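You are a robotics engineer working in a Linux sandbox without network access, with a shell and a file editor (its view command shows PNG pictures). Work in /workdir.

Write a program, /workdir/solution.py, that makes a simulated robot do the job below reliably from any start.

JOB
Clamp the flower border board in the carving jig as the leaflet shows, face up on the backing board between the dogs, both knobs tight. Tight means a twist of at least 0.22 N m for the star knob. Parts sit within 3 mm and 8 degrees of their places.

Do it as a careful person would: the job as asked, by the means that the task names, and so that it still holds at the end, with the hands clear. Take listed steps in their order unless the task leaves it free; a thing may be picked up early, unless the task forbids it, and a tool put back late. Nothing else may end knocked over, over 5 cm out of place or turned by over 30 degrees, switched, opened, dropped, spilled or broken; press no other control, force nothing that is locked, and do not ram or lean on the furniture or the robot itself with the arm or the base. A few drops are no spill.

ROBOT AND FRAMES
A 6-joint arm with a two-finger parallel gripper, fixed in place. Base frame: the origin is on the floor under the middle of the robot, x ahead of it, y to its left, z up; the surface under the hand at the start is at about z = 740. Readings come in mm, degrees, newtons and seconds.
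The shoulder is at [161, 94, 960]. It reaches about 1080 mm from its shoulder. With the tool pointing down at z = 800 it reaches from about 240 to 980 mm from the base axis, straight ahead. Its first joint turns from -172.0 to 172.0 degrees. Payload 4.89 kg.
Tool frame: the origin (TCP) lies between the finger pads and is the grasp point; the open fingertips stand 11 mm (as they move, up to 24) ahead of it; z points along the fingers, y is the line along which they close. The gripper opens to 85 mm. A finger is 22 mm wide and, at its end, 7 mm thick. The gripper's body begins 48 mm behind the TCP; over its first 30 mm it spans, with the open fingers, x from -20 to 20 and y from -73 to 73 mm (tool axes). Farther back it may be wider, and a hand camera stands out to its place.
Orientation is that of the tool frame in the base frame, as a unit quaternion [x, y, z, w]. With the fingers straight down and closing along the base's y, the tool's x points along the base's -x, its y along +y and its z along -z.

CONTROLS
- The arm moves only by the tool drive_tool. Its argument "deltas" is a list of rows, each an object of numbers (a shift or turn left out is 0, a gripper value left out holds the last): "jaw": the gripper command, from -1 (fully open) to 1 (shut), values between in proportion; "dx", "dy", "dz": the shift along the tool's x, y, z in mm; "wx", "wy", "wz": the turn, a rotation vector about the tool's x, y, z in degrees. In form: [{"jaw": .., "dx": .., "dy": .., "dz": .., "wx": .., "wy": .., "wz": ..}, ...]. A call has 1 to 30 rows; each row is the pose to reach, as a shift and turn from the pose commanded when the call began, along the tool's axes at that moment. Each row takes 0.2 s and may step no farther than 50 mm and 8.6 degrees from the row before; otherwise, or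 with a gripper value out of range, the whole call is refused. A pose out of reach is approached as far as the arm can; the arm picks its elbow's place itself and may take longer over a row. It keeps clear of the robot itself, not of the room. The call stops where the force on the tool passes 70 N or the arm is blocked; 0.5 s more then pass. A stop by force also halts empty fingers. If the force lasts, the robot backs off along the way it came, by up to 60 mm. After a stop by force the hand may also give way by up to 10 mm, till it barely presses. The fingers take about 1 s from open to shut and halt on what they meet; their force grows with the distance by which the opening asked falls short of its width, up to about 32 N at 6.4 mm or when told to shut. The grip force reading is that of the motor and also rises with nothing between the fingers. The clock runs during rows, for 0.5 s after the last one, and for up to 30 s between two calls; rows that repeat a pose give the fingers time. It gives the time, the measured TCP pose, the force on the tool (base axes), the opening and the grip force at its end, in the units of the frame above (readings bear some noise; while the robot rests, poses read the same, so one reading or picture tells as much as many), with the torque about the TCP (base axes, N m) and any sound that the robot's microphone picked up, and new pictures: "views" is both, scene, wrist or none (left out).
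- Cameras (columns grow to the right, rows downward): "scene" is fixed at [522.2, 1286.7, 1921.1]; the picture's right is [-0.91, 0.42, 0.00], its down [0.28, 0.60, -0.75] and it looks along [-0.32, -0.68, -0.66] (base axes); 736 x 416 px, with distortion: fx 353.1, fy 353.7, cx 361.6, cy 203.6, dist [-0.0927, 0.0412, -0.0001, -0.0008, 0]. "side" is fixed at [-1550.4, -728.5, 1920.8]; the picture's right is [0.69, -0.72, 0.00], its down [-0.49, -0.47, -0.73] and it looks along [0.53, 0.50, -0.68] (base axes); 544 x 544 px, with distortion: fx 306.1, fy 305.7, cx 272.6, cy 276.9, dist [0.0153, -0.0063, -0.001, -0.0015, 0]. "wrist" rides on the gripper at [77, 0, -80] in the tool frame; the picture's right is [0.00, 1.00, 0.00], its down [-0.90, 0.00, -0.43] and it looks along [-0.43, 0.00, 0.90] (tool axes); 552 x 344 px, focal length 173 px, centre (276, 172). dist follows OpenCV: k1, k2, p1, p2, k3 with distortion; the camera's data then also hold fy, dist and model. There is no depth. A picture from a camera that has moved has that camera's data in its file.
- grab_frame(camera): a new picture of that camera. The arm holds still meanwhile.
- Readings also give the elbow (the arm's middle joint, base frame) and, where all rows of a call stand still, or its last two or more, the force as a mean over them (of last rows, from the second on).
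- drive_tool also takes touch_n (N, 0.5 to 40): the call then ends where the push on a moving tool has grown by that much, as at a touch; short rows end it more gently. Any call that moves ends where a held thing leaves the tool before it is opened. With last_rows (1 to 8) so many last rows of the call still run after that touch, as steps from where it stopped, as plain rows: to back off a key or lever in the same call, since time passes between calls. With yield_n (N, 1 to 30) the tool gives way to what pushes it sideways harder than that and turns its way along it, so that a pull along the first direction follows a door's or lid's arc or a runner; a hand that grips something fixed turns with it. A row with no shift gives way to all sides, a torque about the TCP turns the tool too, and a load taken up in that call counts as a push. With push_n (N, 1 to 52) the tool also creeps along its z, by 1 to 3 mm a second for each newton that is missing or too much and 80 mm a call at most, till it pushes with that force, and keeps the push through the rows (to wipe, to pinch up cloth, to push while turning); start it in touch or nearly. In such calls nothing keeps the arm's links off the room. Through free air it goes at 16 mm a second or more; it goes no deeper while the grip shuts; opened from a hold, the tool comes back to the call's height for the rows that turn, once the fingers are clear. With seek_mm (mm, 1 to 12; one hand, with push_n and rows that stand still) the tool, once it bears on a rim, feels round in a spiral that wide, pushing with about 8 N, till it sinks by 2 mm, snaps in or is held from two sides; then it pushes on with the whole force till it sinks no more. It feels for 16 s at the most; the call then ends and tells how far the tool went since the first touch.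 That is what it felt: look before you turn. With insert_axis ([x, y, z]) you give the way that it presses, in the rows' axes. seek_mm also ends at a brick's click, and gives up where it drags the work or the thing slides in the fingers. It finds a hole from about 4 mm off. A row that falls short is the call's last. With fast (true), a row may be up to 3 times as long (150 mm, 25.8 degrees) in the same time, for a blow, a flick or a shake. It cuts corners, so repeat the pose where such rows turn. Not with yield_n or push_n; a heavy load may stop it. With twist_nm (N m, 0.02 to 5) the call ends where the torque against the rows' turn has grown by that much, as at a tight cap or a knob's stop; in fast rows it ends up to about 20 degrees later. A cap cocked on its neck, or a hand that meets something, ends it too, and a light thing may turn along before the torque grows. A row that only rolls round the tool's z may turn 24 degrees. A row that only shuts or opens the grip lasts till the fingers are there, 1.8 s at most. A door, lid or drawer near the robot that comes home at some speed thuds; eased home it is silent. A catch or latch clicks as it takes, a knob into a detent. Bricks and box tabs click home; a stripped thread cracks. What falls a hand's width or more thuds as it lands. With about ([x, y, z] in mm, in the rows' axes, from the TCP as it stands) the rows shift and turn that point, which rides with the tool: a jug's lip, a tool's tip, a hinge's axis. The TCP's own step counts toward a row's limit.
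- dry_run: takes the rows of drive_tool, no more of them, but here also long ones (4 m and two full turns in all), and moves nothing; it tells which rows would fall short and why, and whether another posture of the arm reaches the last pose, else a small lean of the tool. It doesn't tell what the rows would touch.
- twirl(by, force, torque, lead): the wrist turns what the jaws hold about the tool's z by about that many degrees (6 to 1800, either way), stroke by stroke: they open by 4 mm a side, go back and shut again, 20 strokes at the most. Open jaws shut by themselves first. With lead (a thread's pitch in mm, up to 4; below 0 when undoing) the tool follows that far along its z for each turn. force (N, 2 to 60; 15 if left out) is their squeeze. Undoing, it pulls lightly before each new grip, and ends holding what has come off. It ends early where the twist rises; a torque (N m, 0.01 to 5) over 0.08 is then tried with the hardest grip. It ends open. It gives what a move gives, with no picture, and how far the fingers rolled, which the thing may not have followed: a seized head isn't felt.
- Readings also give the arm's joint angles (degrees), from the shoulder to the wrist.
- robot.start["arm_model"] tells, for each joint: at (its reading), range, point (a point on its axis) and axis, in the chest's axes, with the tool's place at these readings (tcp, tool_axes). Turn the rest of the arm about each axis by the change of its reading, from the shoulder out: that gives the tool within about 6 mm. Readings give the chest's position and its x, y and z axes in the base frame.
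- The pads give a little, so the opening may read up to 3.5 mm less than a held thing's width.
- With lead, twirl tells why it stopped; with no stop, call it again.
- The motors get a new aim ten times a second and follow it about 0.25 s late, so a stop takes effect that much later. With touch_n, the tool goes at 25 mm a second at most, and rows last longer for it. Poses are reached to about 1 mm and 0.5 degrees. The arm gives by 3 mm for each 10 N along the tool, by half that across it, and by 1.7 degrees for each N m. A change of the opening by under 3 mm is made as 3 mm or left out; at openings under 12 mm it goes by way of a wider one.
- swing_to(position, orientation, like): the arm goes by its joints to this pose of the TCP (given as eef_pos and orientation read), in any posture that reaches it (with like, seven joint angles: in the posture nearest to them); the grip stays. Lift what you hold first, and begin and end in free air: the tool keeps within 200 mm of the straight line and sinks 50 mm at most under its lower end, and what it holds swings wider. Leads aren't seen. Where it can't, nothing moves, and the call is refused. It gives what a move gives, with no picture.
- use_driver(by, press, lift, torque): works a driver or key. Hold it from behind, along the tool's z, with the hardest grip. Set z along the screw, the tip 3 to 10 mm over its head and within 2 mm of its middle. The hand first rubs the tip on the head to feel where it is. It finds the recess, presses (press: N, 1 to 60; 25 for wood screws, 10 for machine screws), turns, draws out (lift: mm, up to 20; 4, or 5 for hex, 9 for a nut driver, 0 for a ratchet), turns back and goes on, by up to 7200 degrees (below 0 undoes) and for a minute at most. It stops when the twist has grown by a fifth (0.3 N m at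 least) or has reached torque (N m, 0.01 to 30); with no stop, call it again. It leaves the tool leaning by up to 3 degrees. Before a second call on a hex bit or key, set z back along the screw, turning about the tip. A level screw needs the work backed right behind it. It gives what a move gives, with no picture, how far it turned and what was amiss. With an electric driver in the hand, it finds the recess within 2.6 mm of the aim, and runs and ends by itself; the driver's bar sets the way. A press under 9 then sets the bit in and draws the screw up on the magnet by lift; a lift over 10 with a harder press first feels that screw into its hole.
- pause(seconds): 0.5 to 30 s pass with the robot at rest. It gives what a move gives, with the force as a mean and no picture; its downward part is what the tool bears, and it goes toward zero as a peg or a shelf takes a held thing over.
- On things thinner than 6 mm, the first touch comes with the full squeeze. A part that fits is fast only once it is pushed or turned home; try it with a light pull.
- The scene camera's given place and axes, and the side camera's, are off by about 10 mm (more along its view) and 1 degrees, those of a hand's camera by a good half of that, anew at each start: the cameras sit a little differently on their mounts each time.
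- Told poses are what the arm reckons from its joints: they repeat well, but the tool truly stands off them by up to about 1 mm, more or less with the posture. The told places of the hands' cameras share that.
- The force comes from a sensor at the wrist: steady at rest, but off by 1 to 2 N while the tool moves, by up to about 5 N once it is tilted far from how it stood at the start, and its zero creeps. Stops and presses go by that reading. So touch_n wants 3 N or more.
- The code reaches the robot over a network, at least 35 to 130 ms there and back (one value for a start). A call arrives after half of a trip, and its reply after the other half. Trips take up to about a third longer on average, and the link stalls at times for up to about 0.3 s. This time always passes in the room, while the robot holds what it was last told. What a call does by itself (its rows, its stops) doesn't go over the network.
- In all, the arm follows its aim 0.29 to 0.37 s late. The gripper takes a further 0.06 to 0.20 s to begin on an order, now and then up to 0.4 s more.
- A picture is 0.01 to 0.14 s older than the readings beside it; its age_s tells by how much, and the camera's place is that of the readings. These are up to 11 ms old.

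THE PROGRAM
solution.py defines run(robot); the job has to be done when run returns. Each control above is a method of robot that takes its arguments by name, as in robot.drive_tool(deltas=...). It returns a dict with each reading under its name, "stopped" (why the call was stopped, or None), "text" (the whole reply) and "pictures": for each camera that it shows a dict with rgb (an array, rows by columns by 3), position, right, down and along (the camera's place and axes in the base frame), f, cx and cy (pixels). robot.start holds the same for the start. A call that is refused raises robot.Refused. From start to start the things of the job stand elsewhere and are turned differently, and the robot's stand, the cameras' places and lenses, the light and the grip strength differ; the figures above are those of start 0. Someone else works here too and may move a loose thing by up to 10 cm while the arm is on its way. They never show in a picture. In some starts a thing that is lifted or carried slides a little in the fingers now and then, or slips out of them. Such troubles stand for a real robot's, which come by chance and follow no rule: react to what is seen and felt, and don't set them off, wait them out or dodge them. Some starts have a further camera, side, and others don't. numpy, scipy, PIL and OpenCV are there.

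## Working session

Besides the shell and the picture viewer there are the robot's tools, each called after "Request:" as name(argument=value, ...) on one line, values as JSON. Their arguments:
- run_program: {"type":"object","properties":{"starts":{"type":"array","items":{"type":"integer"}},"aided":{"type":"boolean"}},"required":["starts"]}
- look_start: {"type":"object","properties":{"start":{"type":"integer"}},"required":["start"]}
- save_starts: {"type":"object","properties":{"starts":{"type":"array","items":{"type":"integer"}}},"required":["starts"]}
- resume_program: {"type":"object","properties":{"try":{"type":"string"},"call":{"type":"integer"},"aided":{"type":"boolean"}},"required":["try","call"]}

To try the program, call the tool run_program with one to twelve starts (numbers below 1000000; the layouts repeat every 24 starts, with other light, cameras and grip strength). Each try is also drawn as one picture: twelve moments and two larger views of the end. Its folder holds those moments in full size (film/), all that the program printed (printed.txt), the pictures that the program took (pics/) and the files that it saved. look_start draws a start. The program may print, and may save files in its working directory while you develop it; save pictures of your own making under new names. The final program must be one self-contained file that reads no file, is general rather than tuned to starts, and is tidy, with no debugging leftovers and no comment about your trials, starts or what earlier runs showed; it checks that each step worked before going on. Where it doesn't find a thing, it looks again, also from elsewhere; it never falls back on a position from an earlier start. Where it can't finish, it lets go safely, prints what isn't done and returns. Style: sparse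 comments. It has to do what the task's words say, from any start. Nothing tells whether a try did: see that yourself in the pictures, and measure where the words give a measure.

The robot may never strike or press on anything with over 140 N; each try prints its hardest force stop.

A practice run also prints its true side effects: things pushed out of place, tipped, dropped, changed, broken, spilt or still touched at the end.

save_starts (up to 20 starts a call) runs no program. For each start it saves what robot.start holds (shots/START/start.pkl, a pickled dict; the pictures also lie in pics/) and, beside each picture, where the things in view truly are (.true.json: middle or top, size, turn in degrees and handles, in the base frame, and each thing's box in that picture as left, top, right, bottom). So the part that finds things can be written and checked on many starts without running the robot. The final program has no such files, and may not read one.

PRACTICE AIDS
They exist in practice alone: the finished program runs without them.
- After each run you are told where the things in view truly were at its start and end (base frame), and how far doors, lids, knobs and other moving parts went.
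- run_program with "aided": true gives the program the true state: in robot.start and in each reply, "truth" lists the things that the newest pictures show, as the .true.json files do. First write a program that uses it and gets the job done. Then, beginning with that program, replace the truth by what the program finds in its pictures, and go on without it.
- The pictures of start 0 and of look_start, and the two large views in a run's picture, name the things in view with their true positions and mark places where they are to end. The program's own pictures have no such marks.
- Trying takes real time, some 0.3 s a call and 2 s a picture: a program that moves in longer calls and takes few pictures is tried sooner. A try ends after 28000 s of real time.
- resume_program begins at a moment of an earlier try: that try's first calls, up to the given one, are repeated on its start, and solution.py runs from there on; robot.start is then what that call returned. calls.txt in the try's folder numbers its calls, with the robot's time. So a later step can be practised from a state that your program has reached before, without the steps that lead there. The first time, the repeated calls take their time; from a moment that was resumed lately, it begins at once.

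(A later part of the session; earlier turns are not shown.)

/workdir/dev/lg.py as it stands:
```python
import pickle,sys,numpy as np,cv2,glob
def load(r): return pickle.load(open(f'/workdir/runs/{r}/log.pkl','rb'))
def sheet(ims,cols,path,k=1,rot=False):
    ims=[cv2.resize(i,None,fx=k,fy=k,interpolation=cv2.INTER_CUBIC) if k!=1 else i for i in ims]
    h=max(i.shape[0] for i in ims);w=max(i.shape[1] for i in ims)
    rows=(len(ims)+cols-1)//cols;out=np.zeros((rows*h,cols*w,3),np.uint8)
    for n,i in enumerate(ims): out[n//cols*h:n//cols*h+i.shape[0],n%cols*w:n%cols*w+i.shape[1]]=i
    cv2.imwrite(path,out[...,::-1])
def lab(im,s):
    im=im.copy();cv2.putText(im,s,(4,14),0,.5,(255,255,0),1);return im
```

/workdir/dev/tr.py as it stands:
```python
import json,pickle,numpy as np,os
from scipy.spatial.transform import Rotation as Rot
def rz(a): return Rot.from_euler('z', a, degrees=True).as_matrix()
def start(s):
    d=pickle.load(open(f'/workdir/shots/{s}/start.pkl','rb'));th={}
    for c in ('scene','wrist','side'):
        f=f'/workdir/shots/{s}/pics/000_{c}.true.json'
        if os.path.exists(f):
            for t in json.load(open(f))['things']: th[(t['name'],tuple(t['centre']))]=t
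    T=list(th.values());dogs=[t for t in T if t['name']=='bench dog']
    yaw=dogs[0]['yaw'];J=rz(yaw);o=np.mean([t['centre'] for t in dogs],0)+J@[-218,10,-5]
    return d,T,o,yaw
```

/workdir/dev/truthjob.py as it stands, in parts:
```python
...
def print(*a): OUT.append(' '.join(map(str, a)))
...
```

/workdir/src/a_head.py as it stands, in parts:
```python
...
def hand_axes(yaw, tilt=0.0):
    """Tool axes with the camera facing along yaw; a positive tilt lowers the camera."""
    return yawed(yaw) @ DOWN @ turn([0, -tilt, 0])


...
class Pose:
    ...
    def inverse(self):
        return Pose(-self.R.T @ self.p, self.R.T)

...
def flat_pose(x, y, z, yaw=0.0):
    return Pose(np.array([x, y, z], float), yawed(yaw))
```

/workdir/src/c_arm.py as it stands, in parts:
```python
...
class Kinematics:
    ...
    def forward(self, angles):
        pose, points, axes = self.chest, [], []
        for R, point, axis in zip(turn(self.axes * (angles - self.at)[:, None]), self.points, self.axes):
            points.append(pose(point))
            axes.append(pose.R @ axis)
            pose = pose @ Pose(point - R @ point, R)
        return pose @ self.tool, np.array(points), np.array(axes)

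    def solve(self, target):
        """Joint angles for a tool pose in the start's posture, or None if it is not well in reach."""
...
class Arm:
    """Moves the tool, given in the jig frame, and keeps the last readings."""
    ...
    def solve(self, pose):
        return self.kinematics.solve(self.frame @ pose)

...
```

View /workdir/v/a.png

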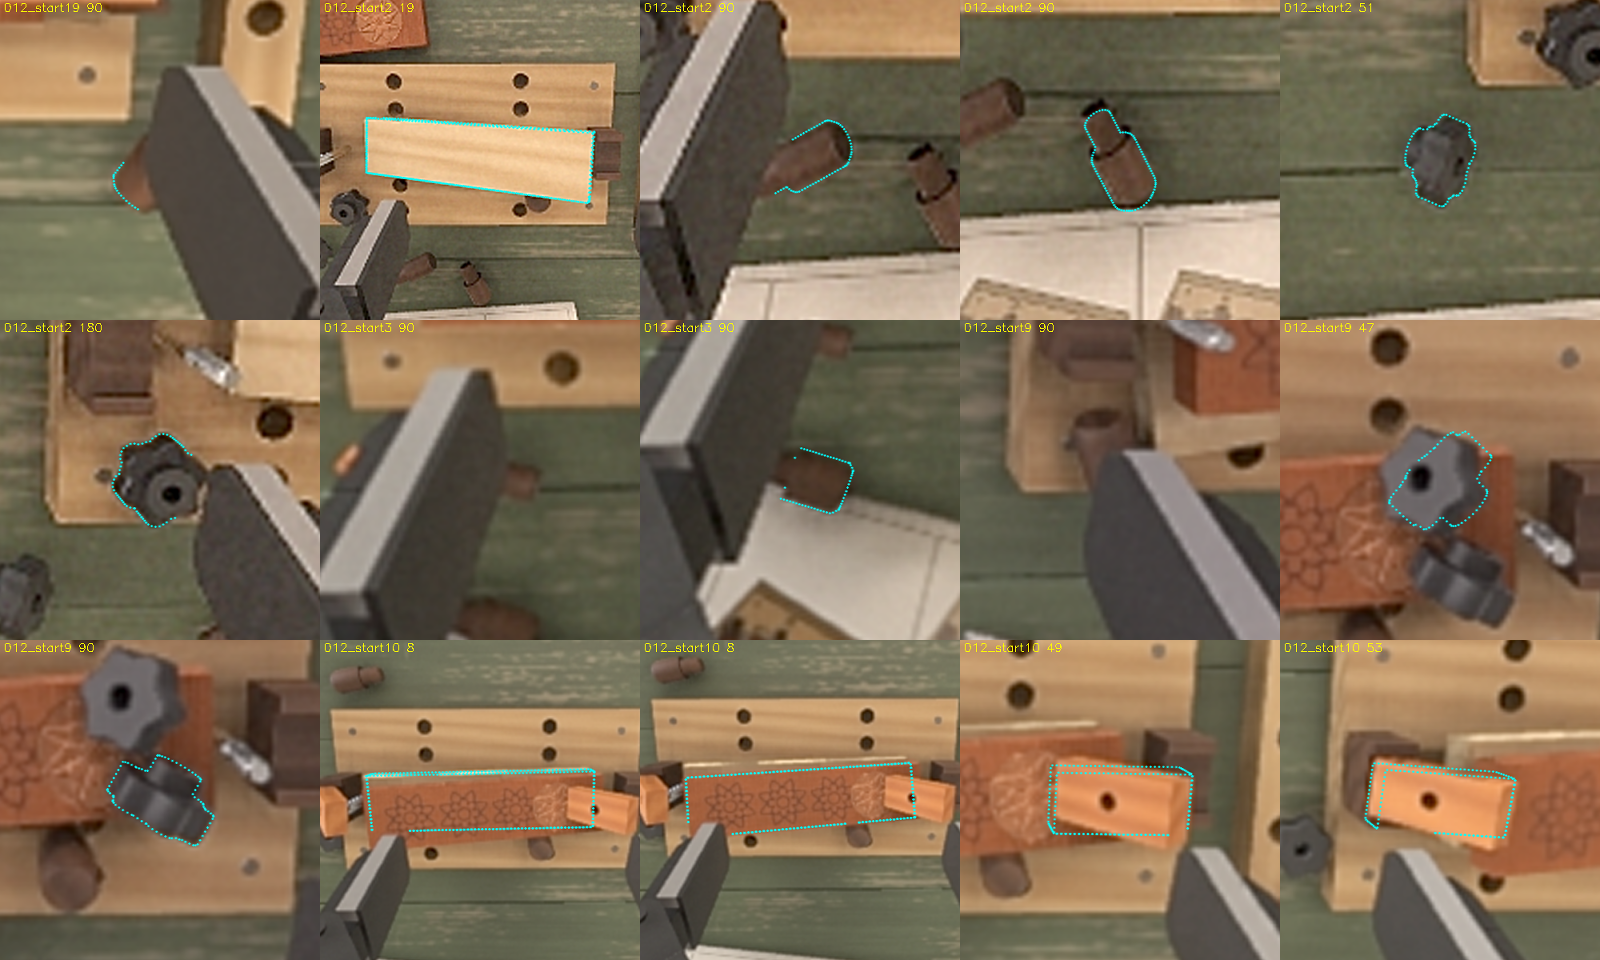

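```bash
cd /workdir && tail -32 runs/010_start12/solution.py; cut -c1-220 runs/010_start12/printed.txt | head -40
```

```text
        return pic
    def save(s):
        pickle.dump(s.log, open('log.pkl', 'wb'))

def run(robot):
    a = Arm(robot)
    a.r = robot.pause(seconds=0.5)
    J = rz(45); o = np.array([751,-46.75,766]) + J @ [-218, 10, 0]
    W = lambda x, y, z: o + J @ np.array([x, y, z], float)
    R = J @ rz(-90) @ DOWN
    def st(tag):
        r = a.r
        print(tag, 't', r['t'], ((a.p - o) @ J).round(1), Rot.from_matrix(R.T @ a.R).as_rotvec(degrees=True).round(1), 'F', r['ft_force'], r['ft_torque'], 'w', r['gripper_width'], r['grasp_force'], r['joint angles'][-1],
           [l[:250] for l in a.r['text'].split('\n') if not l.startswith(('t:','eef','orien','ft_','gripper_w','grasp_f','joint','elbow','chest','mean f'))])
    def tr(name):
        a.shot(name)
        for t in a.log[-1]['truth']:
            if t['name'] == name and np.linalg.norm(np.array(t['centre'])[:2]-a.p[:2])<30: print('     ', ((np.array(t['centre']) - o) @ J).round(1), t['yaw'], t['tilt'], {k:v for k,v in t.items() if k not in ('name','centre','yaw','tilt','size')})
    jaw = lambda w: 1 - w / 42.5
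    def grip(j): a.r = robot.drive_tool(deltas=[dict(jaw=j)])
    def meas(tag, n=10):
        T=[]
        for k in range(n):
            a.r = robot.pause(seconds=0.5); T.append(a.r['ft_torque'][2])
        y=[t['yaw'] for t in robot.grab_frame(camera='wrist')['truth'] if t['name']=='star knob' and t['centre'][0]<600]
        print(tag, a.r['joint angles'][-1], y, 'w', a.r['gripper_width'], a.r['grasp_force'], 'mean %.2f sd %.2f' % (np.mean(T), np.std(T)), a.r['mean force'])
    meas('0')
    for i in range(26):
        a.r = robot.drive_tool(deltas=[dict(wz=2.5)]*2)
        ex=[l[:250] for l in a.r['text'].split('\n') if not l.startswith(('t:','eef','orien','ft_','gripper_w','grasp_f','joint','elbow','chest','mean f'))]
        if ex: print(ex)
        meas(i, 8)
0 82.4 [81.0] w 34.4 43.2 mean 0.08 sd 0.09 [0.25, -0.43, 1.18]
0 84.8 [79.0] w 34.4 43.7 mean 0.07 sd 0.09 [0.57, -0.13, 0.71]
1 87.3 [76.0] w 34.4 43.6 mean 0.02 sd 0.11 [0.47, 0.32, 1.21]
2 89.7 [74.0] w 34.4 44.0 mean 0.09 sd 0.13 [0.1, 0.28, 0.45]
3 92.1 [72.0] w 34.4 43.9 mean 0.10 sd 0.13 [-0.09, 0.43, 0.87]
4 94.7 [69.0] w 34.4 44.2 mean 0.17 sd 0.13 [0.14, 0.21, 0.7]
5 97.0 [67.0] w 34.4 43.8 mean 0.21 sd 0.16 [0.69, -0.06, 1.02]
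6 99.8 [64.0] w 34.4 43.4 mean 0.17 sd 0.11 [0.28, -0.22, -0.59]
7 102.2 [62.0] w 34.4 43.7 mean 0.26 sd 0.13 [0.26, -0.03, 0.92]
8 104.5 [60.0] w 34.4 43.9 mean 0.30 sd 0.14 [-0.05, -0.44, 1.17]
9 107.1 [57.0] w 34.4 43.7 mean 0.38 sd 0.15 [-0.24, -0.92, 1.23]
10 109.6 [55.0] w 34.4 43.9 mean 0.46 sd 0.16 [0.07, 0.34, 1.38]
11 112.0 [52.0] w 34.4 43.3 mean 0.20 sd 0.18 [-0.01, 0.09, 0.95]
12 114.4 [50.0] w 34.4 44.3 mean 0.58 sd 0.22 [-0.12, -0.45, 1.03]
13 116.8 [48.0] w 34.4 43.8 mean 0.49 sd 0.25 [-0.54, -0.18, 1.17]
14 119.2 [45.0] w 34.4 43.7 mean 0.54 sd 0.33 [-0.58, -0.13, 0.64]
15 121.8 [43.0] w 34.7 43.9 mean 0.60 sd 0.19 [0.14, 0.19, 0.59]
16 124.1 [40.0] w 34.7 43.3 mean 0.58 sd 0.30 [-0.41, 0.22, 1.01]
17 126.6 [38.0] w 34.7 43.3 mean 0.49 sd 0.28 [0.12, 0.39, 1.04]
18 129.0 [36.0] w 34.7 44.3 mean 0.71 sd 0.33 [-0.31, -0.41, 1.32]
19 131.7 [33.0] w 34.7 44.0 mean 0.86 sd 0.25 [0.5, -0.17, 1.19]
20 134.1 [31.0] w 34.7 43.6 mean 0.49 sd 0.21 [-0.1, -0.57, 0.95]
21 136.5 [28.0] w 34.7 44.1 mean 0.60 sd 0.22 [0.0, -0.15, 0.94]
22 138.9 [26.0] w 34.7 44.1 mean 0.76 sd 0.21 [0.22, -0.42, 0.54]
23 141.2 [24.0] w 34.7 43.6 mean 0.82 sd 0.26 [0.58, -0.2, 0.72]
24 143.8 [22.0] w 35.3 43.8 mean 0.92 sd 0.25 [0.35, -0.28, 0.92]
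25 146.1 [20.0] w 35.3 43.6 mean 0.83 sd 0.15 [0.04, 0.11, 0.96]
```

```bash
cd /workdir/dev && cat > t8.py <<'E'
from lib import *
from tr import start
class R: pass
poses=[(0,0,280,-90,-10),(0,-40,150,-90,0),(0,0,125,0,0),(0,0,125,70,0),(0,-30,125,-90,28),(0,0,125,180,0),(0,20,170,-90,-25),(40,20,230,-90,-15),(-250,20,230,-90,-15),(-20,-70,210,180,-15),(-100,-70,210,0,-15),(118,0,90,0,0),(118,0,140,0,0),(65,-41,130,0,0)]
for s in range(24):
    d,T,o,yaw=start(s);r=R();r.start=d;a=Arm(r);a.frame=flat_pose(*o,yaw)
    out=[a.solve(Pose(np.array(p[:3],float),hand_axes(*p[3:]))) for p in poses]
    print(s,a.frame.inverse()([0,0,0])[:2].round(),[None if q is None else int(q[2]) for q in out])
q=a.solve(Pose(np.array([0,0,0.]),hand_axes(0,0)));print(a.frame.inverse()(a.kinematics.forward(q)[1]).round(),a.kinematics.limits.T)
E
python t8.py
```

```text
0 [-430.  654.] [52, 68, 77, 77, 93, 77, 53, 52, 78, 67, 61, 63, 60, 60]
1 [-380.  604.] [69, 83, 91, 91, 106, 91, 70, 69, 89, 81, 76, 80, 77, 77]
2 [-330.  554.] [82, 96, 104, 104, 118, 104, 84, 83, 98, 93, 90, 94, 91, 91]
3 [-430.  654.] [52, 68, 77, 77, 93, 77, 53, 52, 78, 67, 61, 63, 60, 60]
4 [-430.  704.] [38, 56, 68, 68, 85, 68, 37, 37, 68, 55, 48, 51, 48, 48]
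5 [-380.  654.] [58, 74, 83, 83, 98, 83, 59, 59, 80, 71, 66, 71, 68, 67]
6 [-380.  654.] [58, 74, 83, 83, 98, 83, 59, 59, 80, 71, 66, 71, 68, 67]
7 [-380.  604.] [69, 83, 91, 91, 106, 91, 70, 69, 89, 81, 76, 80, 77, 77]
8 [-380.  754.] [None, 50, 62, 62, 81, 62, None, None, 58, 46, 39, 47, 43, 41]
9 [-430.  604.] [63, 78, 86, 86, 101, 86, 65, 63, 88, 77, 71, 72, 69, 70]
10 [-280.  554.] [80, 94, 102, 102, 117, 102, 82, 82, 92, 89, 87, 95, 92, 90]
11 [-380.  704.] [46, 63, 73, 73, 90, 73, 45, 46, 70, 60, 54, 60, 57, 56]
12 [-280.  554.] [86, 100, 108, 108, 122, 108, 88, 88, 99, 96, 93, 99, 96, 96]
13 [-430.  604.] [63, 78, 86, 86, 101, 86, 65, 63, 88, 77, 71, 72, 69, 70]
14 [-280.  704.] [56, 72, 82, 82, 99, 82, 56, 58, 71, 66, 63, 73, 70, 68]
15 [-280.  704.] [57, 72, 82, 82, 99, 82, 56, 58, 71, 66, 63, 73, 70, 68]
16 [-330.  704.] [52, 68, 78, 78, 95, 78, 52, 53, 71, 64, 59, 67, 64, 62]
17 [-380.  654.] [58, 74, 83, 83, 98, 83, 59, 59, 80, 71, 66, 71, 68, 67]
18 [-380.  554.] [78, 91, 99, 99, 113, 99, 80, 78, 97, 90, 85, 87, 85, 86]
19 [-330.  654.] [63, 78, 87, 87, 102, 87, 64, 64, 84, 75, 71, 75, 72, 72]
20 [-380.  604.] [69, 83, 91, 91, 106, 91, 70, 69, 89, 81, 76, 80, 77, 77]
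21 [-330.  654.] [64, 78, 88, 88, 103, 88, 64, 65, 81, 75, 71, 77, 74, 73]
22 [-330.  654.] [64, 78, 87, 87, 103, 87, 64, 65, 81, 75, 71, 77, 74, 73]
23 [-330.  754.] [36, 56, 67, 67, 86, 67, 34, 37, 59, 50, 45, 56, 52, 49]
[[-287.  712.  194.]
 [-152.  740.  194.]
 [-212.  390.  461.]
 [-145.   72.  242.]
 [ -21.   98.  242.]
 [  -0.    0.  142.]] [[-170.  -95.    2.  -66. -170. -175.]
 [ 170.  112.  164.  273.  170.  175.]]
```

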